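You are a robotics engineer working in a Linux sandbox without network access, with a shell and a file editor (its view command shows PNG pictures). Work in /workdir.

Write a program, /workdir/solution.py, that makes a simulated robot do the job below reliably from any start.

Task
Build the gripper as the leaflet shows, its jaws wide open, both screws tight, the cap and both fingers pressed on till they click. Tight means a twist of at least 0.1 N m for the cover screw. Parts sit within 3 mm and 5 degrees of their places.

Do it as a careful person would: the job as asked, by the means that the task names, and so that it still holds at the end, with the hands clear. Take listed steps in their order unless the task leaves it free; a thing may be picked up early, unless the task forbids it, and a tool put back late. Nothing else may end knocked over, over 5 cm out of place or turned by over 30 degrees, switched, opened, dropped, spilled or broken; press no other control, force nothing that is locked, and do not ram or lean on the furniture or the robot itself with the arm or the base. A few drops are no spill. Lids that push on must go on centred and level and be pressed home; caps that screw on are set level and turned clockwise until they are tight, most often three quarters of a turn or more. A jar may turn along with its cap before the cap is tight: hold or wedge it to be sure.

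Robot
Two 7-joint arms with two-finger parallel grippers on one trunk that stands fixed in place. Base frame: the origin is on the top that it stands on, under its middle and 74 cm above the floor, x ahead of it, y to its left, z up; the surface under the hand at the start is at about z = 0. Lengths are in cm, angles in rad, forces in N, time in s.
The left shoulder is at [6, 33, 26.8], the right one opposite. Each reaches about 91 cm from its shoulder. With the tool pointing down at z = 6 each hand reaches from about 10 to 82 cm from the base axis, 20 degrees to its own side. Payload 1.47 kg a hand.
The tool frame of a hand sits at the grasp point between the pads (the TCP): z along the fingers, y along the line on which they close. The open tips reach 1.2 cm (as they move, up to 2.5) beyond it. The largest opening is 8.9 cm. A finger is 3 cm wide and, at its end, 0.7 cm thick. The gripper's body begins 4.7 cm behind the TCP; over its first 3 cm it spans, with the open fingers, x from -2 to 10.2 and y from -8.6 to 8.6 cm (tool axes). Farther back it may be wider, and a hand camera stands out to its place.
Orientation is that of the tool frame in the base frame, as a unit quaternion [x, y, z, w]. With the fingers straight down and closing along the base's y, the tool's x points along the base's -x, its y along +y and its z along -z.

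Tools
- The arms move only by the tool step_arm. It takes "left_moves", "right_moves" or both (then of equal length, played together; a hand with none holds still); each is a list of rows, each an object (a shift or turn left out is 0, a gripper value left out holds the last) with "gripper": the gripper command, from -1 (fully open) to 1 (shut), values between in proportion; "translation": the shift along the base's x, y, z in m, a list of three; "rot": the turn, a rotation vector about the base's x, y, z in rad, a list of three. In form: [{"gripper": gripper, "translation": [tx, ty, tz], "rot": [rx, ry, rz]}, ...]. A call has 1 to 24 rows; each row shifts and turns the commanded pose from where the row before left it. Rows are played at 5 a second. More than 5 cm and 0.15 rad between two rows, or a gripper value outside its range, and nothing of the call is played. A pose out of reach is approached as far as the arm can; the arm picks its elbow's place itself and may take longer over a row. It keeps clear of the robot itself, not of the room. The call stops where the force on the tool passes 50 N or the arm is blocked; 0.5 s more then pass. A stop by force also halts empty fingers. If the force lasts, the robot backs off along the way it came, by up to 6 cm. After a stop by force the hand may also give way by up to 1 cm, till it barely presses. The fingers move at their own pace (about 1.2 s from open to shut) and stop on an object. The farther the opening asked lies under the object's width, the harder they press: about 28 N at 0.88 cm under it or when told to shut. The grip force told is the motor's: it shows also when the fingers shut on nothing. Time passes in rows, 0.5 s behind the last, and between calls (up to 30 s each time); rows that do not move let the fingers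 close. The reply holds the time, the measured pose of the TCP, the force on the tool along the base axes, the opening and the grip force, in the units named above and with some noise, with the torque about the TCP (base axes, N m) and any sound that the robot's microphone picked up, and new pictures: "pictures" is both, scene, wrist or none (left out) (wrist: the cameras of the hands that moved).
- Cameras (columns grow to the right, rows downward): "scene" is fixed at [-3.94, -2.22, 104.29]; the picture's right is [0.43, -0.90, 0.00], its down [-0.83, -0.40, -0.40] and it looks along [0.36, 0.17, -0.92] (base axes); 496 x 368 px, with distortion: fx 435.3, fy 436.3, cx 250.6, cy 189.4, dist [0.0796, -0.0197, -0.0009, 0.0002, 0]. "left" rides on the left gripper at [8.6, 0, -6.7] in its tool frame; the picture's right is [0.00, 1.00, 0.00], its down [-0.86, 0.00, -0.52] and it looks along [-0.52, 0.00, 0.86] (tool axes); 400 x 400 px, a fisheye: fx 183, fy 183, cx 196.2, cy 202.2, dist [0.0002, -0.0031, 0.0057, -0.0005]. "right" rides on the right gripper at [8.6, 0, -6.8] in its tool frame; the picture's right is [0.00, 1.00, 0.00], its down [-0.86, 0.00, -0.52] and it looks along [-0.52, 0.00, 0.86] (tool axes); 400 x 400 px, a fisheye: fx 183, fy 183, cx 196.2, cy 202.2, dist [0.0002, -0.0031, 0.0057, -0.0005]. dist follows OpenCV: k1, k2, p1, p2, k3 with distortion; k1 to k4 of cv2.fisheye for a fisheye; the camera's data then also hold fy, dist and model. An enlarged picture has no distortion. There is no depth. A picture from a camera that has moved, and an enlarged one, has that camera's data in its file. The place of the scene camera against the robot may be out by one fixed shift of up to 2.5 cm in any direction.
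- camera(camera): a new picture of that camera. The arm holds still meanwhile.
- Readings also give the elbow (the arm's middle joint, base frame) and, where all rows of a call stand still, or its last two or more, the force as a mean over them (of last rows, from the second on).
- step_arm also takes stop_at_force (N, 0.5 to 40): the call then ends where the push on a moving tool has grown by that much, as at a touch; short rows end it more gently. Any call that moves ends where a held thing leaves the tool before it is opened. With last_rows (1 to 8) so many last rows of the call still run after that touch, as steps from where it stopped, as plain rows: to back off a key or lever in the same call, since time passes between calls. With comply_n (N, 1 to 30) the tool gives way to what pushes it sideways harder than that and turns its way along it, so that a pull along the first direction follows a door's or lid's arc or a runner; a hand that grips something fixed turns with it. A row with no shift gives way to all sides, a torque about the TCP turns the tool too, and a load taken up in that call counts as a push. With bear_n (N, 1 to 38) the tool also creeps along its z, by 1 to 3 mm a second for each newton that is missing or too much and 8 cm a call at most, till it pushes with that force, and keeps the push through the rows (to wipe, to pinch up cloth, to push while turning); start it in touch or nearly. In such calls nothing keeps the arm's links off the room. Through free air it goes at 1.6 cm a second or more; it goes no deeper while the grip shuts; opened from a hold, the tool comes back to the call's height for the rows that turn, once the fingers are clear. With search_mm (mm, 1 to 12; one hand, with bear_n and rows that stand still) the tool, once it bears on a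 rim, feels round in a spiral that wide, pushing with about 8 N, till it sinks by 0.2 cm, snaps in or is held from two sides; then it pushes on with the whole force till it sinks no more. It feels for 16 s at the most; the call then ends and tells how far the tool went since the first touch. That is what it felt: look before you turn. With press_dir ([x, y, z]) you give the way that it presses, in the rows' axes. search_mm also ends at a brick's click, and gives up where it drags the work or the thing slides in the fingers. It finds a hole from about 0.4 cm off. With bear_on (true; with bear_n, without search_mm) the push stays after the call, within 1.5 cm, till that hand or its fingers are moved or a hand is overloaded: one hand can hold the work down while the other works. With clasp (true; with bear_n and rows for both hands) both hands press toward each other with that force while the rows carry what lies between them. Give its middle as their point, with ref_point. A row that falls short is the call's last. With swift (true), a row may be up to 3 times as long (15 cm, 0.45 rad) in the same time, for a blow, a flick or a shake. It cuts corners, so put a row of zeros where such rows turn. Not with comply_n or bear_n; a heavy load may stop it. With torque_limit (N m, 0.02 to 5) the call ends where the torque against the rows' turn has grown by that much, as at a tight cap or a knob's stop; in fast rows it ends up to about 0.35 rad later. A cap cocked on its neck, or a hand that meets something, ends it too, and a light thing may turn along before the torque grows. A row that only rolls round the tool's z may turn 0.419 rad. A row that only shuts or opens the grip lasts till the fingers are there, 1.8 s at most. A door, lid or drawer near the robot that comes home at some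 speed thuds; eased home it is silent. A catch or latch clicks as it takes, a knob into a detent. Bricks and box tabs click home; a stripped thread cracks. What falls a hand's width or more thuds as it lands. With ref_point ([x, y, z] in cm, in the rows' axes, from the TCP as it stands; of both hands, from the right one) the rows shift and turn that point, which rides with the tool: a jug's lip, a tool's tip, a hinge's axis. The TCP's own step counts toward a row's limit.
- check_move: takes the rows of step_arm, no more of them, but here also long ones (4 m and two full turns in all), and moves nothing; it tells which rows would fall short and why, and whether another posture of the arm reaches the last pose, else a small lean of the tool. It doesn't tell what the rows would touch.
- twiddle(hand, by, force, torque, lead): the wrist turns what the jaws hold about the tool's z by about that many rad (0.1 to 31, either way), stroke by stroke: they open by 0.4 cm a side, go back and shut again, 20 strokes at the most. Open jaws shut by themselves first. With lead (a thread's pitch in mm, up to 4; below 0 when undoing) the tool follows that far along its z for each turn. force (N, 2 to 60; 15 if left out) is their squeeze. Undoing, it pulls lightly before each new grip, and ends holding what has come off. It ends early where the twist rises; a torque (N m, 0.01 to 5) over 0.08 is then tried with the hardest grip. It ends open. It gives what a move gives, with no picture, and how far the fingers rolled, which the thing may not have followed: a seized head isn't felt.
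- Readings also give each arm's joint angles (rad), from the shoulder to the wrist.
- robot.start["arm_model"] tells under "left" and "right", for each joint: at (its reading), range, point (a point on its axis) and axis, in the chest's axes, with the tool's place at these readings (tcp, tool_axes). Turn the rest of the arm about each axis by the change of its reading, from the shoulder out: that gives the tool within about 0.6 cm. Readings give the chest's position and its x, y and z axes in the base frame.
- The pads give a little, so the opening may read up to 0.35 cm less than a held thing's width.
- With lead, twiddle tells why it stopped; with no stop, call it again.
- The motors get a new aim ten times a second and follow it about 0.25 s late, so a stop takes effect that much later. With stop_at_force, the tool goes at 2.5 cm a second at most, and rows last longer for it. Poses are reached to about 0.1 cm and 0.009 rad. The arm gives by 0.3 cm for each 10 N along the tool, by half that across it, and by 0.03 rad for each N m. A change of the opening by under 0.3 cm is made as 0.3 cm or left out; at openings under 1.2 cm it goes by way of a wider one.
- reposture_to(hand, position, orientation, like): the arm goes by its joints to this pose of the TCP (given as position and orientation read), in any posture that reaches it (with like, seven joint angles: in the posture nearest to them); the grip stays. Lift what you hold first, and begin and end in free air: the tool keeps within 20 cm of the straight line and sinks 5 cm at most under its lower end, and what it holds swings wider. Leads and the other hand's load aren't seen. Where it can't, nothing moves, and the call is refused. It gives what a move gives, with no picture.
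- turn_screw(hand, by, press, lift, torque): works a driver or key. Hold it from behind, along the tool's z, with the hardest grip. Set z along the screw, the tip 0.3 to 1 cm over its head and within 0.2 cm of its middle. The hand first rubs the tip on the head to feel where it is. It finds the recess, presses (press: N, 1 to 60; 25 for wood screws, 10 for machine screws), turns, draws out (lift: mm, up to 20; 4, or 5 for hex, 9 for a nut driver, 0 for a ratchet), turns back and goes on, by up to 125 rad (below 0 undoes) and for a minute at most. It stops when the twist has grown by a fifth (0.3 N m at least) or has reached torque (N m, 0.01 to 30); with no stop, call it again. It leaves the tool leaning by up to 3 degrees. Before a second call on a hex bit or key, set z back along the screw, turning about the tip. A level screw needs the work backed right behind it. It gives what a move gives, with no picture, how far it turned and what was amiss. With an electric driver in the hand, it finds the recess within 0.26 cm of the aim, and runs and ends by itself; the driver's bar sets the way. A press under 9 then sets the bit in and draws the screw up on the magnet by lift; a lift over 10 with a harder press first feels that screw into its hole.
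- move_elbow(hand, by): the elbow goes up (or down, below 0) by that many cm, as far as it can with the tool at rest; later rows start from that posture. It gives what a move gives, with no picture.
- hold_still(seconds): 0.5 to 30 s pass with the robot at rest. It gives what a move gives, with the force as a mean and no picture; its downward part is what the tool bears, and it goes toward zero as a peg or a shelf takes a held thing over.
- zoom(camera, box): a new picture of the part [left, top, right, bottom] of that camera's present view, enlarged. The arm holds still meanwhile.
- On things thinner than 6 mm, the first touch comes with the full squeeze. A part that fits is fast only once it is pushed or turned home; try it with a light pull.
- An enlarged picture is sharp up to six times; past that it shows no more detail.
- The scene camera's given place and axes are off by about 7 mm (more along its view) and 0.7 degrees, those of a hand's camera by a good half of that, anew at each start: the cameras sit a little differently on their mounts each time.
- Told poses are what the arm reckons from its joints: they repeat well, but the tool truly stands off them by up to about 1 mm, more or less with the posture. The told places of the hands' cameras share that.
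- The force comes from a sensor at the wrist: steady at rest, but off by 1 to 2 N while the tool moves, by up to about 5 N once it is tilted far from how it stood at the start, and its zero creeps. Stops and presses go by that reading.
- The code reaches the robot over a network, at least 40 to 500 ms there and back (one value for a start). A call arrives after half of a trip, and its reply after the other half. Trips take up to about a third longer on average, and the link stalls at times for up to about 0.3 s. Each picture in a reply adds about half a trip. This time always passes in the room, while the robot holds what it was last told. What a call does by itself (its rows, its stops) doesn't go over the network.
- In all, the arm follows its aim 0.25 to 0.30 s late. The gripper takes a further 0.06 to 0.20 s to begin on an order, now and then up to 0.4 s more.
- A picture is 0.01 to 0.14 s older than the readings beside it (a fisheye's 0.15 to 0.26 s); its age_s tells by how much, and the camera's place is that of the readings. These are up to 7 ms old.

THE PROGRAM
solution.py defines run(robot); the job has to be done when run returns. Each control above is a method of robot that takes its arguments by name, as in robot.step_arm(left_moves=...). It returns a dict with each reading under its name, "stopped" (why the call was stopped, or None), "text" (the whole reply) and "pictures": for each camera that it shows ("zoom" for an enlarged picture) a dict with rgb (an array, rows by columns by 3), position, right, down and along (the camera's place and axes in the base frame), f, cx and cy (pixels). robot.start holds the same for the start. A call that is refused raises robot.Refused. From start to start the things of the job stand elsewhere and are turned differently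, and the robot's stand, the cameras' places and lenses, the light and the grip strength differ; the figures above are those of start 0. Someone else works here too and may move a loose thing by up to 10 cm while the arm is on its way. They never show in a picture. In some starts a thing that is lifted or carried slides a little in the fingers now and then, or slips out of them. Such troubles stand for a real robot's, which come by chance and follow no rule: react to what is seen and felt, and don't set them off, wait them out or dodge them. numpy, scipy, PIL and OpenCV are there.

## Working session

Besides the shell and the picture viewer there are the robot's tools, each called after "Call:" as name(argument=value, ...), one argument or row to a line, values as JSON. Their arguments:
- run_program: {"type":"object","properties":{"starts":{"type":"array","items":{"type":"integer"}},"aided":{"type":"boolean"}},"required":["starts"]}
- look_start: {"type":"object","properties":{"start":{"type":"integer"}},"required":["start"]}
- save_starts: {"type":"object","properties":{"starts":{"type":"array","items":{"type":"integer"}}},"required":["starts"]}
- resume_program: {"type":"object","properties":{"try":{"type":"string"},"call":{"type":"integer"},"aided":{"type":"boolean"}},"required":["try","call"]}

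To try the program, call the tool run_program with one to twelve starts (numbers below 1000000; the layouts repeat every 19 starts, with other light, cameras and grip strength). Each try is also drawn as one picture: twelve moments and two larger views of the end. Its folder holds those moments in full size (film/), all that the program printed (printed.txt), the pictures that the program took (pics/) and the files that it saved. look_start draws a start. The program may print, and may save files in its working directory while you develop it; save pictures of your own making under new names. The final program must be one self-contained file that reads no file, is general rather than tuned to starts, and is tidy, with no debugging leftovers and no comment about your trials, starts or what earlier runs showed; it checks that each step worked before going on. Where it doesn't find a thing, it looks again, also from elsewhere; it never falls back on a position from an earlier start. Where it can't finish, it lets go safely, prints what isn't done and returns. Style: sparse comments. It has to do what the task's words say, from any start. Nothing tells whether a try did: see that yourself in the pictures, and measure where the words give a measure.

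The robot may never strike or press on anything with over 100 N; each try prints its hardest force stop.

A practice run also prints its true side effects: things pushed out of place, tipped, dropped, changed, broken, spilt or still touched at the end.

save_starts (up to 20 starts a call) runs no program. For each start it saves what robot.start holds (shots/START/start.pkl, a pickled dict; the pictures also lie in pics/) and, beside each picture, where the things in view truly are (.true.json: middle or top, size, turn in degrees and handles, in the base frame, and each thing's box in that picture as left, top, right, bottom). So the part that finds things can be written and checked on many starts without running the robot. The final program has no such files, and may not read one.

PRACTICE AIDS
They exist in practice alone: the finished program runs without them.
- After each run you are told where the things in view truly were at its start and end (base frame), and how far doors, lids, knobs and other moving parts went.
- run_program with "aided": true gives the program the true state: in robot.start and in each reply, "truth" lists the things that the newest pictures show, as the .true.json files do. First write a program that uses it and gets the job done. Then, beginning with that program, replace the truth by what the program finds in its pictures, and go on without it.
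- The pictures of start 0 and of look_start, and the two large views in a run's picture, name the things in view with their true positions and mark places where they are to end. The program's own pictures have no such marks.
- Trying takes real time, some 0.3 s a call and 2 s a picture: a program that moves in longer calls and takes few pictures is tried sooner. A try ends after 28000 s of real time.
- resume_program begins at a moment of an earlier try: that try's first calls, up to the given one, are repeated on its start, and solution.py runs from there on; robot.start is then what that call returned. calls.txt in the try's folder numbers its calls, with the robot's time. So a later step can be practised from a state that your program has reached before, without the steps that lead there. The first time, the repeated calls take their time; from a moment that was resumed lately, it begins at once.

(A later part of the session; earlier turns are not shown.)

```bash
cd /workdir && ls && wc -l src/*.py && cat build.sh res.sh tr.sh sm.sh rng.sh ed.py off.py
```

```text
S.pkl
__pycache__
build.sh
crop.py
dev.py
e1.py
e2.py
e3.py
ed.py
fits.py
lib0.py
mont.py
mt.py
o1.txt
o2.txt
off.py
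p1.py
p2.py
pics
probe_pts.pkl
rect.py
res.sh
rng.sh
runs
shapes_dev.py
shots
sm.sh
solution.py
src
src_bak1
src_bak2
src_bak3
src_bak4
src_bak5
src_bak6
start0
t1.py
t10.py
t11.py
t12.py
t13.py
t14.py
t15.py
t16.py
t17.py
t18.py
t19.py
t2.py
t20.py
t21.py
t22.py
t23.py
t24.py
t25.py
t26.py
t27.py
t3.py
t4.py
t5.py
t6.py
t7.py
t8.py
t9.py
tr.sh
v
x1.py
x2.py
x3.py
xi.py
xp.py
xp2.py
xr.py
    88 src/a_geom.py
   108 src/b_shape.py
   142 src/c_parts.py
   306 src/d_vision.py
   395 src/e_motion.py
   488 src/f_scene.py
   223 src/g_grasp.py
   287 src/h_handle.py
   377 src/i_job.py
    56 src/y_debug.py
  2470 total
#!/bin/bash
# build.sh [extra test file]
cd /workdir; cat src/*.py $1 > solution.py; python3 -m py_compile solution.py
#!/bin/bash
# res.sh RUN checkpoint [python statement] : builds a solution.py that resumes there (env INJ = kinds not to drop)
cd /workdir
cat > xr.py <<F
def run(robot):
    job = restore(robot, "/workdir/runs/$1/check_$2.pkl")
    try:
        ${3:-job.work()}
    except Failed as e:
        trace("FAILED", e); print(e)
    job.withdraw(); checkpoint(job, "end"); print(job.undone())
F
if [ -n "$INJ" ]; then cat xi.py >> xr.py; echo "_dropped.update([$INJ])" >> xr.py; fi
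./build.sh xr.py; grep "checkpoint $2" runs/$1/trace.txt | tail -1
#!/bin/bash
grep -v " travel \|candidate\| big " /workdir/runs/$1/trace.txt | cut -c1-${W:-210}
#!/bin/bash
# sm.sh RUN... : short account of runs
for r in "$@"; do echo "== $r"; grep "RETRY\|refused.*stuck\|NO POSE\|reply.*stopped\|felt" /workdir/runs/$r/trace.txt | grep -v "touch\|torque grew\|sank and bears" | cut -c1-${W:-130} | head -${N:-14}; done
rng () 
{ 
    W=${W:-170} ./tr.sh $1 | awk -v a=$2 -v b=$3 '{n=substr($1,2)+0} n>=a && n<=b' | grep -v "  body \|along\|compare\|checkpoint" | cut -d' ' -f1,2,5-
}
rp () 
{ 
    awk -v a=$2 -v b=$3 '/^== c/{n=substr($2,2)+0} n>=a && n<=b' runs/$1/replies.txt | grep -v "^chest\|torque\|elbow\|orientation\|^time\|allow a turn\|^$" | cut -c1-${W:-220}
}
def sub(f,a,b,n=1):
    f='/workdir/src/'+f; s=open(f).read(); assert a in s,(f,a); open(f,'w').write(s.replace(a,b,n))
def between(f,a,b,new):
    f='/workdir/src/'+f; s=open(f).read(); i=s.index(a); j=s.index(b,i) if b else len(s); open(f,'w').write(s[:i]+new+s[j:])
from dev import *
class Fake:
    class Refused(Exception): pass
    def __init__(s): s.start=None
def load(run,name):
    return restore(Fake(),'/workdir/runs/%s/check_%s.pkl'%(run,name))
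```

```bash
cd /workdir && cat src/a_geom.py src/b_shape.py src/c_parts.py
```

```text
"""Builds the leaflet's rack-and-pinion gripper with two arms. Lengths are in cm."""
import collections
import copy
import itertools

import cv2
import numpy as np
from numpy.linalg import inv, norm
from scipy.spatial import ConvexHull
from scipy.spatial.transform import Rotation

PI = np.pi
X, Y, Z = np.eye(3)
HANDS = ("left", "right")


class Failed(Exception):
    """A step that did not work."""


class Refusal(Failed):
    """A call that the robot would not play."""


def other(hand):
    return HANDS[hand == "left"]


# ---------------------------------------------------------------- poses

def pose(at=(0, 0, 0), rot=None):
    T = np.eye(4)
    T[:3, 3] = at
    if rot is not None:
        T[:3, :3] = rot
    return T


def shift(x=0.0, y=0.0, z=0.0):
    return pose((x, y, z))


def turn(axis, angle=1.0):
    return pose(rot=Rotation.from_rotvec(np.multiply(axis, angle)).as_matrix())


def carry(T, points):
    return np.asarray(points, float) @ T[:3, :3].T + T[:3, 3]


def unit(v):
    return v / (norm(v, axis=-1, keepdims=True) + 1e-12)


def gap_between(A, B):
    """Shift and rotation vector, in the outer frame, that take pose A to pose B."""
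    return np.r_[B[:3, 3] - A[:3, 3], Rotation.from_matrix(B[:3, :3] @ A[:3, :3].T).as_rotvec()]


def nudged(T, d):
    return pose(T[:3, 3] + d[:3], turn(d[3:])[:3, :3] @ T[:3, :3])


def heading(v):
    return np.arctan2(v[1], v[0])


def angle_between(a, b):
    return np.arccos(np.clip(unit(a) @ unit(b), -1, 1))


def wrap(angle, period=2 * PI):
    return (angle + period / 2) % period - period / 2


def swung(T, axis, to):
    """T, turned about its origin by the least angle that lays its own axis along 'to'."""
    now = T[:3, :3] @ axis
    hinge = np.cross(now, to)
    if norm(hinge) < 1e-6:
        hinge = np.cross(now, (0, 1, 0) if abs(now[1]) < 0.9 else (1, 0, 0))
    return nudged(T, np.r_[0, 0, 0, unit(hinge) * angle_between(now, to)])


def tool_down(yaw=0.0, pitch=0.0):
    """Fingers down; a positive pitch lifts the camera's side."""
    return turn(Z, yaw) @ turn(Y, PI + pitch)


# ---------------------------------------------------------------- shapes

def rect(x0, x1, y0, y1):
    return [(x0, y0), (x1, y0), (x1, y1), (x0, y1)]


def prism(outline, z0, z1, cut=False, edges="bst"):
    """'edges' names those that show: bottom, sides, top."""
    return dict(outline=np.array(outline, float), z=(z0, z1), cut=cut, edges=edges)


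def rod(r, z0, z1, at=(0, 0), cut=False, edges="bst"):
    """With two radii, a cone."""
    a, radii = np.arange(48) * PI / 24, np.broadcast_to(r, 2)
    return dict(prism(np.c_[np.cos(a), np.sin(a)] * radii.min() + at, z0, z1, cut, edges), r=radii, at=np.array(at, float))


class Shape:
    """A stack of prisms and rods, with sample points along its edges."""

    def __init__(self, solids, spacing, cell=0.01):
        self.solids, self.spacing, self.cell = solids, spacing, cell
        corners = np.vstack([np.c_[s["outline"], np.full(len(s["outline"]), z)]
                             for s in solids if not s["cut"] for z in s["z"]])
        self.hull = corners[ConvexHull(corners).vertices]
        self.levels = np.unique([s["z"] for s in solids])
        self.low, self.high = corners.min(0), corners.max(0)
        self.middle = (self.low + self.high) / 2
        self.radius = norm(self.hull - self.middle, axis=1).max()
        self.layers = self._raster()
        self.points, self.tangents = self._edges()
        self.sketches = {}

    def _raster(self):
        size = np.ceil((self.high - self.low)[:2] / self.cell).astype(int) + 3
        layers = np.zeros((len(self.levels) + 1, size[1], size[0]), np.uint8)
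        for layer, z in zip(layers[1:], (self.levels[1:] + self.levels[:-1]) / 2):
            for s in self.solids:
                if s["z"][0] < z < s["z"][1]:
                    pixels = np.round(((s["outline"] - self.low[:2]) / self.cell + 1) * 16).astype(np.int32)
                    cv2.fillPoly(layer, [pixels], int(not s["cut"]), shift=4)
            layer[:] = cv2.erode(layer, np.ones((3, 3), np.uint8))
        return layers

    def _along(self, a, b):
        n = max(1, int(norm(b - a) / self.spacing + 0.37))
        return a + (b - a) * ((np.arange(n) + 0.5) / n)[:, None], np.tile(unit(b - a), (n, 1))

    def _edges(self):
        runs = []
        for s in self.solids:
            for z, name, r in zip(s["z"], "bt", s.get("r", (0, 0))):
                if name not in s["edges"]:
                    continue
                if r:
                    a = np.linspace(0, 2 * PI, max(12, int(2 * PI * r / self.spacing)), endpoint=False)
                    out = np.c_[np.cos(a), np.sin(a), 0 * a]
                    runs.append((out * r + np.r_[s["at"], z], np.cross(Z, out)))
                else:
                    ring = np.c_[s["outline"], np.full(len(s["outline"]), z)]
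                    runs += [self._along(a, b) for a, b in zip(ring, np.roll(ring, -1, 0))]
            if "s" in s["edges"] and "r" not in s:
                runs += [self._along(np.r_[c, s["z"][0]], np.r_[c, s["z"][1]]) for c in s["outline"]]
        return tuple(np.vstack(part) for part in zip(*runs))

    def edges_from(self, eye):
        """The edge points that this eye sees, with their tangents."""
        runs = [(self.points, self.tangents)]
        for s in self.solids:
            if "r" in s and "s" in s["edges"] and not s["cut"]:
                (r0, r1), (z0, z1), away = s["r"], s["z"], eye[:2] - s["at"]
                cosine = (r0 + (r1 - r0) * (eye[2] - z0) / (z1 - z0)) / (norm(away) + 1e-9)
                for a in heading(away) + np.arccos(cosine) * np.array(SIDES) if abs(cosine) < 1 else ():
                    out = np.array([np.cos(a), np.sin(a)])
                    runs.append(self._along(np.r_[s["at"] + r0 * out, z0], np.r_[s["at"] + r1 * out, z1]))
        points, tangents = (np.vstack(part) for part in zip(*runs))
        seen = ~self.hides(points, eye) & (np.abs((tangents * unit(points - eye)).sum(1)) < 0.95)
        return points[seen], tangents[seen]

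    def sketch(self, eye):
        """A few of the edge points seen from about that way, and the length of edge that each stands for."""
        key = tuple(np.round(unit(eye - self.middle) * 5))
        if key not in self.sketches:
            points, tangents = self.edges_from(self.middle + unit(np.array(key)) * 40)
            shown = np.sqrt(1 - (tangents @ unit(np.array(key))) ** 2).cumsum()
            picked = np.searchsorted(shown, (np.arange(70) + 0.5) * shown[-1] / 70)
            self.sketches[key] = points[picked], tangents[picked], shown[-1] * self.spacing / 70
        return self.sketches[key]

    def inside(self, points):
        cells = ((points[..., :2] - self.low[:2]) / self.cell + 1.5).astype(np.int32)
        return self.layers[np.searchsorted(self.levels, points[..., 2]),
                           cells[..., 1].clip(0, self.layers.shape[1] - 1),
                           cells[..., 0].clip(0, self.layers.shape[2] - 1)] > 0

    def hides(self, points, eye, samples=40):
        """Which points this shape hides from the eye, all in its own frame."""
        way = unit(eye - points) + 1e-9
        a, b = (self.low - points) / way, (self.high - points) / way
        near = np.maximum(np.minimum(a, b).max(1), 5 * self.cell)
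        far = np.minimum(np.maximum(a, b).min(1), norm(eye - points, axis=1))
        hit = far > near
        if hit.any():
            t = near[hit, None] + (far - near)[hit, None] * np.linspace(0.02, 1, samples) ** 1.5
            hit[hit] = self.inside(points[hit, None] + way[hit, None] * t[..., None]).any(1)
        return hit


# ---------------------------------------------------------------- the things

BOARD_TOP, FLOOR, RIM, LID = 0.9, 4.98, 6.0, 6.8   # heights: a board; the body's pocket, rim and cover
POST, HOLE = 4.34, 6.0                             # how far out the open jaws' posts and the screws stand
SIDES = (-1, 1)


def body_solids():
    solids = [rod(4.75, 0, 1.0, edges="t"), rod(2.3, 1.0, 3.7, edges=""), prism(rect(-6.8, 6.8, -2.9, 2.9), 3.7, RIM),
              prism(rect(-5.24, 5.24, -2.455, 2.455), FLOOR, RIM, cut=True, edges="t"),
              rod(0.3, FLOOR, 8.7, edges="st"), rod(0.2, 8.7, 8.8, edges="t")]
    for s in SIDES:
        solids += [rod(0.335, FLOOR, RIM, (s * HOLE, 0), cut=True, edges="t"),
                   rod(0.25, RIM, 6.62, (s * 6.0, s * 1.9), edges="st"), rod(0.15, 6.62, 6.72, (s * 6.0, s * 1.9), edges="t")]
    return solids


def cover_solids():
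    solids = [prism(rect(-6.8, 6.8, -2.9, 2.9), 0, 0.8), rod(0.925, 0, 0.8, cut=True)]
    for s in SIDES:
        solids += [prism(rect(s * 2.69, s * 4.975, -0.57, 0.57), 0, 0.8, cut=True),
                   rod(0.335, 0, 0.8, (s * HOLE, 0), cut=True), rod(0.275, 0, 0.8, (s * 6.0, s * 1.9), cut=True)]
    return solids


def slide_solids():
    teeth = [(x + dx, y) for x in 1.61 + 0.785 * np.arange(5, -1, -1)
             for dx, y in ((0.275, -1.55), (0.083, -1.02), (-0.083, -1.02), (-0.275, -1.55))]
    outline = [(-0.8, -2.35), (5.9, -2.35), (5.9, -1.55), *teeth, (0.8, -1.55), (0.8, 2.35), (-0.8, 2.35)]
    bulk = [prism(rect(-0.8, 0.8, -2.35, 2.35), 0, 0.98, edges=""), prism(rect(0.8, 5.9, -2.35, -1.02), 0, 0.98, edges="")]
    return [prism(outline, 0, 0.98), prism(rect(-0.5, 0.5, -0.5, 0.5), 0.98, 3.3),
            prism(rect(-0.42, 0.42, -0.42, 0.42), 3.3, 3.4, edges="t")], bulk


def pinion_solids():
    tooth = np.array([(0.915, -0.154), (1.22, -0.168), (1.47, -0.06), (1.47, 0.06), (1.22, 0.168), (0.915, 0.154)])
    outline = np.vstack([tooth @ turn(Z, PI / 2 + k * PI / 5)[:2, :2].T for k in range(10)])
    return [prism(outline, 0, 0.95), rod(0.6, 0.95, 2.6), rod(0.35, 0, 2.6, cut=True)], [rod(1.47, 0, 0.95)]


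def driver_solids(edged):
    profile = [(0, 0.07), (0.2, 0.19), (0.5, 0.27), (1.45, 0.29), (10.25, 0.29), (10.26, 0.8), (10.38, 1.08), (10.6, 1.25),
               (11, 1.33), (12.3, 1.23), (12.9, 1.25), (13.5, 1.37), (14.3, 1.5), (15.4, 1.58), (19.3, 1.6), (20, 1.45),
               (20.5, 1.1), (20.8, 0.5)]
    return [rod((r0, r1), z0, z1, edges="" if z0 > edged else "bs" if z0 in (0, 1.45, 10.26, 12.9, 19.3) else "s")
            for (z0, r0), (z1, r1) in zip(profile, profile[1:])]


def board_solids(fitted):
    solids = [prism(rect(-12, 12, -13, 13), 0, BOARD_TOP, edges="t"), prism(rect(-4.5, 4.5, -12.9, -11.85), 0, BOARD_TOP, edges="t")]
    if fitted:
        solids += [rod(0.7, BOARD_TOP, 1.9, (8.5, y), edges="t") for y in (-2.5, -8)]
        solids += [prism(rect(-10, 10, y - 0.2, y + 0.2), BOARD_TOP, 1.2, edges="t") for y in (5.5, 9.5)]
    return solids


class Kind:
    """A sort of thing: its shape, its symmetry about z, and which of its directions are down when it is laid or has fallen."""

    def __init__(self, name, count, colour, solids, spacing, downs, period=2 * PI, cell=0.01, flips=(), falls=()):
        solids, bulk = solids if isinstance(solids, tuple) else (solids, solids[:1])
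        self.name, self.count, self.colour, self.period = name, count, colour, period
        self.shape, self.bulk = Shape(solids, spacing, cell), bulk + solids[1:]
        self.held = self.shape
        self.downs, self.flips = unit(np.array(downs, float)), [np.eye(4), *flips]
        self.rests = unit(np.array([*downs, *falls], float))

    def lying(self, down, yaw=0.0):
        """The pose on the table, with the middle over the origin."""
        T = turn(Z, yaw) @ swung(np.eye(4), down, -Z)
        return shift(*-carry(T, self.shape.middle)[:2], -carry(T, self.shape.hull)[:, 2].min()) @ T

    def poses(self, step, downs=None):
        found = []
        for down in self.downs if downs is None else downs:
            period = self.period if abs(down[2]) > 0.999 else 2 * PI
            first = self.lying(down)
            found += [turn(Z, yaw) @ first for yaw in np.linspace(0, period, max(1, round(period / step)), endpoint=False)]
        return found

    def any_poses(self, step):
        downs = [(np.sin(tilt) * np.cos(a), np.sin(tilt) * np.sin(a), -np.cos(tilt))
                 for tilt in np.linspace(0, PI, round(PI / step) + 1)
                 for a in np.linspace(0, self.period, max(1, round(self.period * np.sin(tilt) / step)), endpoint=False)]
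        return self.poses(step, np.array(downs))

    def settled(self, T):
        """T made exact, if it is close to a way in which the thing lies on the flat; else None."""
        for down, U in itertools.product(self.downs, self.twins(T)):
            if angle_between(U[:3, :3] @ down, -Z) < 0.08:
                return swung(U @ pose(self.shape.middle), down, -Z) @ pose(-self.shape.middle)
        return None

    def twins(self, T):
        """The poses that look like T; a round thing's first has its x downward."""
        if self.period:
            return [T @ turn(Z, a) @ flip for a in np.arange(0, 2 * PI - 0.01, self.period) for flip in self.flips]
        return [T @ turn(Z, heading(-T[2]) + a) for a in np.arange(24) * PI / 12]

    def twin(self, T, near):
        """Of the poses that look like T, the one most like 'near'."""
        T = max((T @ flip for flip in self.flips), key=lambda U: U[:3, 2] @ near[:3, 2])
        R = T[:3, :3].T @ near[:3, :3]
        angle = np.arctan2(R[1, 0] - R[0, 1], R[0, 0] + R[1, 1])
        return T @ turn(Z, angle - wrap(angle, self.period) if self.period else angle)


# Colours: hue and its spread in degrees, then the ranges of saturation and brightness.
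RED, YELLOW, BLUE = (0, 18, 0.45, 1, 25, 255), (44, 18, 0.62, 1, 35, 255), (220, 25, 0.5, 1, 30, 255)
DARK, PALE, GREY = (0, 180, 0, 0.5, 0, 95), (0, 180, 0, 0.33, 55, 255), (0, 180, 0, 0.36, 20, 255)
ANY = (0, 180, 0, 1, 0, 255)

BODY = Kind("body", 1, DARK, body_solids(), 0.15, [-Z], PI, 0.02)
COVER = Kind("cover", 1, BLUE, cover_solids(), 0.15, [-Z], PI, 0.02, falls=[Z])
SLIDE = Kind("slide", 2, PALE, slide_solids(), 0.1, [-Z],
             falls=[(0, -0.78, 0.62), (0.46, 0.66, 0.59), -X, (0.58, 0.82, 0), -Y, (0.4, 0, 0.92)])
PINION = Kind("pinion", 1, YELLOW, pinion_solids(), 0.1, [-Z], PI / 5, falls=[(0.89, 0, 0.45), X, Z])
SCREW = Kind("screw", 2, GREY, [rod(0.2, 0, 0.12, edges="b"), rod(0.287, 0.12, 1.19, edges="s"), rod(0.545, 1.19, 1.52),
                          rod(0.43, 1.52, 1.6, edges="t")], 0.05, [(1, 0, -0.24), Z], 0)
BUSH = Kind("bush", 1, DARK, [rod(0.89, 0, 0.75), rod(1.2, 0.75, 1.55), rod(0.68, 0, 1.55, cut=True)], 0.1, [-Z, Z, X], 0,
            falls=[(0.93, 0, -0.38)])
CAP = Kind("cap", 1, YELLOW, [rod(1.1, 0, 0.94), rod(1.1, 0.94, 1.31, edges="st"), rod(0.95, 1.31, 1.45, edges="t"),
                      rod(0.33, 0, 0.9, cut=True, edges="b")], 0.1, [-Z, Z, X], 0)
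FINGER = Kind("finger", 2, PALE, [
    prism(rect(-1, 1, -1, 1), 0, 1.42), prism(rect(-1, 1, -1, 1), 1.42, 2.41, edges="st"),
    prism(rect(-0.57, 0.57, -0.57, 0.57), 0, 1.42, cut=True, edges="b"),
    prism([(-0.4, -0.9), (1, -0.9), (1, -0.37), (0.366, -0.65), (0.366, 0.65), (1, 0.37), (1, 0.9), (-0.4, 0.9)], 2.41, 4.56)],
    0.1, [-X, X, -Y, Y, -Z])
PAD = Kind("pad", 2, RED, [prism([(0.77, -1.1), (0.77, 1.1), (0, 1.1), (0, 0.32), (-0.635, 0.6), (-0.635, -0.6), (0, -0.32),
                             (0, -1.1)], 0, 3.1)], 0.1, [-Z, X, -X], flips=[shift(z=3.1) @ turn(X, PI)],
           falls=[(-0.62, 0.79, 0), Y])
DRIVER = Kind("screwdriver", 1, ANY, driver_solids(21), 0.15, [(1, 0, -0.05)], 0, 0.02)
DRIVER.held = Shape(driver_solids(10.3), 0.08, 0.02)   # the handle is not round: only the shaft tells the pose well
BOARD = Kind("jaw board", 1, GREY, board_solids(False), 0.5, [-Z], cell=0.1)
TRAY = Kind("cover board", 1, GREY, board_solids(True), 0.5, [-Z], cell=0.1)
LEAFLET = Kind("leaflet", 1, ANY, [prism(rect(-21, 21, 0, 30.5), -0.3, 0, edges="t")], 0.6, [(0, -0.87, -0.5)], cell=0.1)

PALM = Shape([prism(rect(-2.2, 2.2, -9, 9), -12, -4.4)], 5, 0.2)
JAW = Shape([prism(rect(-1.58, 1.58, -0.04, 0.75), -4, 0.06), prism(rect(-0.85, 0.85, 0, 1.3), -4, -0.75),
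             prism(rect(-1.4, 1.4, -0.1, 2.2), -7.5, -3.7), prism(rect(-1.0, 1.0, 0, 5), -7.5, -4.6)], 5, 0.02)
```

```bash
cd /workdir && cat src/d_vision.py
```

```text
# ---------------------------------------------------------------- pictures and edge fitting

BINS = 12          # directions of edges told apart in a search
BLURS = (0.8, 1.5, 3.0)
CHANCE = 0.33      # the support that an edge needs to count for a pose
SHIFTS = np.array([s for s in itertools.product(np.linspace(-1, 1, 15), repeat=2) if norm(s) < 1.05])


class View:
    """An enlarged picture with its camera; 'mount' is the hand's correction of the told camera pose."""

    def __init__(self, picture, mount):
        self.rgb, self.f = picture["rgb"], picture["f"]
        self.centre, self.half = np.array([picture["cx"], picture["cy"]]), np.array(self.rgb.shape[1::-1]) / 2
        axes = np.c_[picture["right"], picture["down"], picture["along"]]
        self.told = pose(picture["position"], Rotation.from_matrix(axes).as_matrix())
        self.mount, self.drift, self.screens, self.cache, self.spreads = mount, np.zeros(3), [], {}, {}
        self.blank = np.zeros(self.rgb.shape[:2], bool)

    @property
    def camera(self):
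        return shift(*self.drift) @ self.told @ self.mount

    def project(self, points):
        p = carry(inv(self.camera), points)
        return p[..., :2] / np.maximum(p[..., 2:], 0.1) * self.f + self.centre

    def on_plane(self, pixels, z):
        pixels, camera = np.atleast_2d(pixels), self.camera
        way = np.c_[(pixels - self.centre) / self.f, np.ones(len(pixels))] @ camera[:3, :3].T
        return camera[:3, 3] + way * (z - camera[2, 3]) / np.minimum(way[:, 2:], -1e-3)

    def scale_at(self, point):
        """Pixels to the cm."""
        return self.f / max(1.0, carry(inv(self.camera), point)[2])

    @property
    def ground_scale(self):
        return self.scale_at(self.on_plane(self.half, 0)[0])

    def field(self, blur):
        """Colour gradients as a doubled-angle vector (two channels), and the gradient at which an edge counts half."""
        if blur not in self.cache:
            image = cv2.GaussianBlur(self.rgb.astype(np.float32), (0, 0), blur)
            gx = cv2.Sobel(image, cv2.CV_32F, 1, 0, scale=blur / 8)
            gy = cv2.Sobel(image, cv2.CV_32F, 0, 1, scale=blur / 8)
            mean = np.full((1, 3), 1 / 3)
            self.cache[blur] = np.dstack([cv2.transform(gx * gx - gy * gy, mean), cv2.transform(2 * gx * gy, mean),
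                                          1.0 + 0.02 * cv2.transform(image, mean)])
        return self.cache[blur]

    def responses(self, spread):
        """For each direction, how strong an edge lies within 'spread' pixels; stacked, with a blank margin."""
        if spread not in self.spreads:
            a, b, floor = cv2.split(self.field(0.8 if spread < 3 else 1.5))
            power = np.hypot(a, b) + 1e-6
            strength = power / (power + 2 * floor ** 2)
            disc = cv2.getStructuringElement(cv2.MORPH_ELLIPSE, (2 * spread + 1,) * 2)
            layers = []
            for angle in np.arange(BINS) * 2 * PI / BINS:
                match = np.maximum((a * float(np.cos(angle)) + b * float(np.sin(angle))) / power, 0)
                layer = cv2.blur(cv2.dilate(strength * match * match, disc), (spread | 1,) * 2)
                layers.append(np.pad(100 * (layer - CHANCE) * ~self.blank, 1).astype(np.int8))
            self.spreads[spread] = np.array(layers)
        return self.spreads[spread]

    def coloured(self, colour):
        if colour not in self.cache:
            hue, spread, dull, rich, dark, bright = colour
            h, s, v = cv2.split(cv2.cvtColor(cv2.blur(self.rgb, (3, 3)).astype(np.float32), cv2.COLOR_RGB2HSV))
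            self.cache[colour] = (np.abs(wrap(h - hue, 360)) <= spread) & (s >= dull) & (s <= rich) & (v >= dark) & (v <= bright)
        return self.cache[colour]

    def foreign(self):
        """Pixels that stand out from their wider surroundings."""
        if "foreign" not in self.cache:
            ground = cv2.medianBlur(self.rgb, int(6 * self.ground_scale) | 1) + np.float32(15)
            ratio = np.log((cv2.blur(self.rgb, (3, 3)) + np.float32(15)) / ground)
            self.cache["foreign"] = (np.abs(ratio.mean(2)) > 0.17) | (np.ptp(ratio, axis=2) > 0.12)
        return self.cache["foreign"]

    def blot(self, solids, T):
        """Leaves what these solids cover out of all further searches."""
        self.blank = self.blank | grown(self.silhouette(solids, T), 0.35 * self.ground_scale)
        self.spreads = {}

    def erase(self, model):
        """Takes the model's own edges out of the picture."""
        known = np.zeros(self.rgb.shape[:2], bool)
        points, tangents, lengths = model.outline(self, [])
        for k in np.linspace(-0.5, 0.5, 5):
            known[tuple(self.project(carry(model.T, points + k * tangents * lengths[:, None])).round().astype(int).T[::-1])] = True
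        self.cache, self.spreads = {blur: self.field(blur).copy() for blur in BLURS}, {}
        for blur in BLURS:
            self.cache[blur][grown(known, 1.5 + blur), :2] = 0

    def crowding(self, colour, size):
        """How densely edges lie on this colour, round each pixel."""
        a, b, floor = cv2.split(self.field(0.8))
        power = np.hypot(a, b)
        return cv2.GaussianBlur(power / (power + 3 * floor ** 2) * grown(self.coloured(colour), 2), (0, 0), size)

    def busy_spots(self):
        """Pixels where edges of several directions crowd, with how much they do."""
        scale, (a, b, floor) = self.ground_scale, cv2.split(self.field(0.8))
        power = np.hypot(a, b)
        whole, a, b = (cv2.GaussianBlur(c * ~self.blank / (power + 3 * floor ** 2), (0, 0), 0.5 * scale) for c in (power, a, b))
        busy = whole - np.hypot(a, b)
        peaks = (busy >= cv2.dilate(busy, np.ones((int(1.6 * scale) | 1,) * 2))) & (busy > 0.2)
        return np.argwhere(peaks)[:, ::-1].astype(float), busy[peaks]

    def sample(self, image, pixels):
        flat = pixels.reshape(len(pixels), -1, 2).astype(np.float32)
        found = cv2.remap(image, flat, None, cv2.INTER_LINEAR, borderMode=cv2.BORDER_REPLICATE)
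        return found.reshape(pixels.shape[:-1] + image.shape[2:])

    def open_to(self, points, screens=(), margin=4):
        """Which points lie in the picture, hidden neither by the robot nor by the screens."""
        pixels = self.project(points)
        seen = (np.abs(pixels + 0.5 - self.half) < self.half - margin - 0.5).all(1)
        seen[seen] = ~self.blank[tuple(pixels[seen].astype(int).T[::-1])]
        for shape, T in self.screens + list(screens):
            if seen.any():
                back = inv(T)
                seen[seen] = ~shape.hides(carry(back, points[seen]), carry(back, self.camera[:3, 3]))
        return seen

    def normals(self, points, tangents):
        pixels = self.project(points)
        return pixels, unit(self.project(points + 0.01 * tangents) - pixels)[:, ::-1] * (1, -1)

    def nearest_edges(self, pixels, normals, blur, reach):
        """Offset along each normal to the likeliest picture edge, that edge's strength (0 to 1), and its weight.

        With a wide reach, the points first agree on one shift."""
        step = max(0.5, blur * 0.7)
        count = int(np.ceil(reach * (1.3 if reach > 4 else 1) / step))
        offsets = np.arange(-count - 1, count + 2) * step
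        spots = pixels[:, None] + offsets[:, None] * normals[:, None]
        side = normals[:, None, ::-1] * (1.5 * blur, -1.5 * blur)
        field = sum(self.sample(self.field(blur), spots + k * side) for k in (-1, 0, 1)) / 3
        nx, ny = normals.T[..., None]
        power = np.sqrt(np.maximum(field[..., 0] * (nx * nx - ny * ny) + field[..., 1] * 2 * nx * ny, 0))
        left, mid, right, offsets = power[:, :-2], power[:, 1:-1], power[:, 2:], offsets[1:-1]
        strength = mid ** 2 / (mid ** 2 + field[:, 1:-1, 2] ** 2) * ((mid >= left) & (mid > right))
        rows, agreed = np.arange(len(pixels)), np.zeros(len(pixels))
        if reach > 4:
            soft = strength.copy()
            for k in range(1, count // 3 + 1):
                fade = np.exp(-(4.5 * k / count) ** 2)
                soft[:, k:] = np.maximum(soft[:, k:], fade * strength[:, :-k])
                soft[:, :-k] = np.maximum(soft[:, :-k], fade * strength[:, k:])
            along = reach * SHIFTS @ normals.T
            votes = soft[rows, np.round(along / step).astype(int) + count].sum(1)
            agreed, reach = along[(votes * (1 - 0.1 * (SHIFTS ** 2).sum(1))).argmax()], reach / 2
        best = (strength * np.exp(-((offsets - agreed[:, None]) / reach) ** 2)).argmax(1)
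        left, mid, right, strength = (a[rows, best] for a in (left, mid, right, strength))
        miss = offsets[best] + (0.5 * (right - left) / (2 * mid - left - right + 1e-6)).clip(-0.5, 0.5) * step
        return miss, strength, strength / np.sqrt(1 + ((miss - agreed) / (0.35 * reach)) ** 2) / blur

    def silhouette(self, solids, T):
        mask = np.zeros(self.rgb.shape[:2], np.uint8)
        for s in solids:
            corners = carry(T, np.vstack([np.c_[s["outline"], np.full(len(s["outline"]), z)] for z in s["z"]]))
            depth = carry(inv(self.camera), corners)[:, 2] - 1
            if not s["cut"] and depth.max() > 0:
                (a, da), (b, db) = ((corners[side], depth[side, None]) for side in (depth > 0, depth <= 0))
                crossings = (a[:, None] * -db + b * da[:, None]) / (da[:, None] - db)
                pixels = self.project(np.vstack([a, crossings.reshape(-1, 3)]))
                cv2.fillConvexPoly(mask, cv2.convexHull(pixels.round().astype(np.int32)), 1)
        return mask > 0


class Model:
    """Shapes that move as one, with how far their pose may stray: (shifts, turns) along the axes of 'frame'."""

    def __init__(self, members, T, leeway, frame=None):
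        self.members = [(members, np.eye(4))] if isinstance(members, Shape) else members
        self.T = self.prior = T
        axes = np.kron(np.eye(2), np.eye(3) if frame is None else frame[:3, :3])
        self.hold = 3.0 / np.array(leeway)[:, None] * axes.T
        self.share = self.least = self.gain = self.length = 0.0

    def placed(self):
        return [(shape, self.T @ T) for shape, T in self.members]

    @property
    def first(self):
        return self.T @ self.members[0][1]

    def outline(self, view, screens):
        """Visible edge points and tangents in the model's frame, and the length that each stands for."""
        runs, placed = [], self.placed()
        for (shape, own), member in zip(self.members, placed):
            T = member[1]
            points, tangents = shape.edges_from(carry(inv(T), view.camera[:3, 3]))
            seen = view.open_to(carry(T, points), screens + [m for m in placed if m is not member])
            runs.append((carry(own, points[seen]), tangents[seen] @ own[:3, :3].T, np.full(seen.sum(), shape.spacing)))
        return [np.concatenate(part) for part in zip(*runs)]


def schedule(reach):
    """Blur and reach, from coarse to fine."""
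    reaches = np.geomspace(max(reach, 2.5), 2.0, 3 + int(2.2 * np.log2(max(reach, 2.5) / 2)))
    return [(min(BLURS, key=lambda b: abs(b - r / 10)), r) for r in reaches] + [(0.8, 2.0)]


def fit(views, models, slack, screens=(), wobble=0.05, calibrate=False):
    """Draws the models, which may be out by 'slack', onto the pictures' edges, and notes how well they agree.

    Each camera may stand off by 'wobble'; with 'calibrate', their common mount is corrected too."""
    views, n = [copy.copy(v) for v in views], 6 * len(models)
    size, drifts = n + 3 * len(views) + 6, [v.drift for v in views]
    steps = schedule(slack * max(v.scale_at(models[0].T[:3, 3]) for v in views))
    for k, (blur, reach) in enumerate(steps):
        if k in (0, len(steps) // 2 + 1):
            outlines = [[m.outline(v, list(screens) + [p for other in models if other is not m for p in other.placed()])
                         for v in views] for m in models]
        H, g = np.zeros((size, size)), np.zeros(size)

        def add(columns, A, b):
            H[np.ix_(columns, columns)] += A.T @ A
            g[columns] += A.T @ b

        for i, model in enumerate(models):
            own_columns, found, lengths = 6 * i + np.arange(6), [np.zeros(1)], [np.full(1, 0.01)]
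            add(own_columns, model.hold, model.hold @ gap_between(model.T, model.prior))
            for j, (view, (points, tangents, length)) in enumerate(zip(views, outlines[i])):
                if not len(points):
                    continue
                points, camera = carry(model.T, points), view.camera
                pixels, normals = view.normals(points, tangents @ model.T[:3, :3].T)
                miss, strength, weight = view.nearest_edges(pixels, normals, blur, reach)
                p = carry(inv(camera), points)
                slope = np.c_[normals, -(normals * p[:, :2]).sum(1) / p[:, 2]] * (view.f / p[:, 2] * weight)[:, None]
                outer = slope @ camera[:3, :3].T
                add(np.r_[own_columns, n + 3 * j + np.arange(3), size - 6:size],
                    np.c_[outer, np.cross(points - model.T[:3, 3], outer), -outer, -slope, np.cross(slope, p)], miss * weight)
                found.append(strength * np.exp(-0.125 * miss ** 2))
                lengths.append(length)
            model.least = min([f @ l / l.sum() for f, l in zip(found, lengths) if l.sum() > 1.5], default=0)
            found, lengths = np.concatenate(found), np.concatenate(lengths)
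            model.length, model.share = lengths.sum(), found @ lengths / lengths.sum()
            model.gain = (model.share - CHANCE) * model.length
        for j, (view, off) in enumerate(zip(views, np.broadcast_to(wobble, len(views)))):
            add(n + 3 * j + np.arange(3), np.eye(3) * 3 / off, (drifts[j] - view.drift) * 3 / off)
        hold = np.diag(3 / np.array([0.3, 0.3, 0.6, 0.006, 0.006, 0.006]) * (1 if calibrate else 1e4))
        add(np.arange(size - 6, size), hold, hold @ gap_between(views[0].mount, np.eye(4)) * calibrate)
        step = np.linalg.solve(H, g)
        for i, model in enumerate(models):
            model.T = nudged(model.T, step[6 * i:6 * i + 6])
        for j, view in enumerate(views):
            view.drift = view.drift + step[n + 3 * j:n + 3 * j + 3]
        if calibrate:
            views[0].mount[:] = views[0].mount @ nudged(np.eye(4), step[-6:])
    return views


def search(views, shape, poses, places, grain):
    """Slides each pose over the places; gives the best placing of each with its gain, best first."""
    centre, places = places.mean(0), places.astype(np.float32)
    totals = np.zeros((len(poses), len(places)), np.float32)
    for view in views:
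        pixels, back = view.project(places + carry(poses[0], shape.middle)), inv(view.camera)
        scale = view.ground_scale
        near = np.flatnonzero((np.abs(pixels - view.half) < view.half + scale * shape.radius).all(1))
        if not len(near):
            continue
        layers = view.responses(int(np.clip(round(0.7 * grain * scale), 1, 9)))
        (_, height, width), centre = layers.shape, places[near].mean(0)
        moves = (places[near] @ back[:3, :3].T).astype(np.float32).T[..., None]
        for total, T in zip(totals, poses):
            points, tangents, length = shape.sketch(carry(inv(T), view.camera[:3, 3] - centre))
            points = carry(T, points)
            normals = view.normals(points + centre, tangents @ T[:3, :3].T)[1]
            layer = np.round(heading(normals.T) * BINS / PI).astype(np.int32) % BINS
            x, y, z = moves + carry(back, points).astype(np.float32).T[:, None]
            z = np.float32(view.f) / np.maximum(z, 1)
            u = (x * z + np.float32(view.centre[0] + 1.5)).clip(0, width - 1).astype(np.int32)
            v = (y * z + np.float32(view.centre[1] + 1.5)).clip(0, height - 1).astype(np.int32)
            total[near] += layers.take((layer * height + v) * width + u).sum(1, dtype=np.int32) * (length / 100)
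    return [(totals[i].max(), shift(*places[totals[i].argmax()]) @ poses[i]) for i in np.argsort(-totals.max(1))]


def grid(centre, half, grain, heights=(0.0,)):
    xs, ys = (c + grain * np.arange(-round(h / grain), round(h / grain) + 1) for c, h in zip(centre, np.broadcast_to(half, 2)))
    return np.array(list(itertools.product(xs, ys, heights)))


def grown(mask, pixels):
    return cv2.dilate(mask.astype(np.uint8), cv2.getStructuringElement(cv2.MORPH_ELLIPSE, (int(2 * pixels) | 1,) * 2)) > 0


def tint(views, kind, T, alone=False):
    """How much of what the thing would cover has its colour; if it lies alone, also how well it stands out."""
    counts = np.array([0, 1.0, 0, 1.0])
    for view in views:
        covered, coloured = view.silhouette(kind.bulk, T), view.coloured(kind.colour) & ~view.blank
        if alone:
            ring = grown(covered, 0.9 * view.ground_scale) & ~grown(covered, 0.35 * view.ground_scale) & ~view.blank
            coloured = coloured & view.foreign()
            counts[2:] += (ring & coloured).sum(), ring.sum()
        counts[:2] += (covered & coloured).sum(), (covered & ~view.blank).sum() + 0.3 * (covered & view.blank).sum()
    return counts[0] / counts[1] - counts[2] / counts[3]
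```

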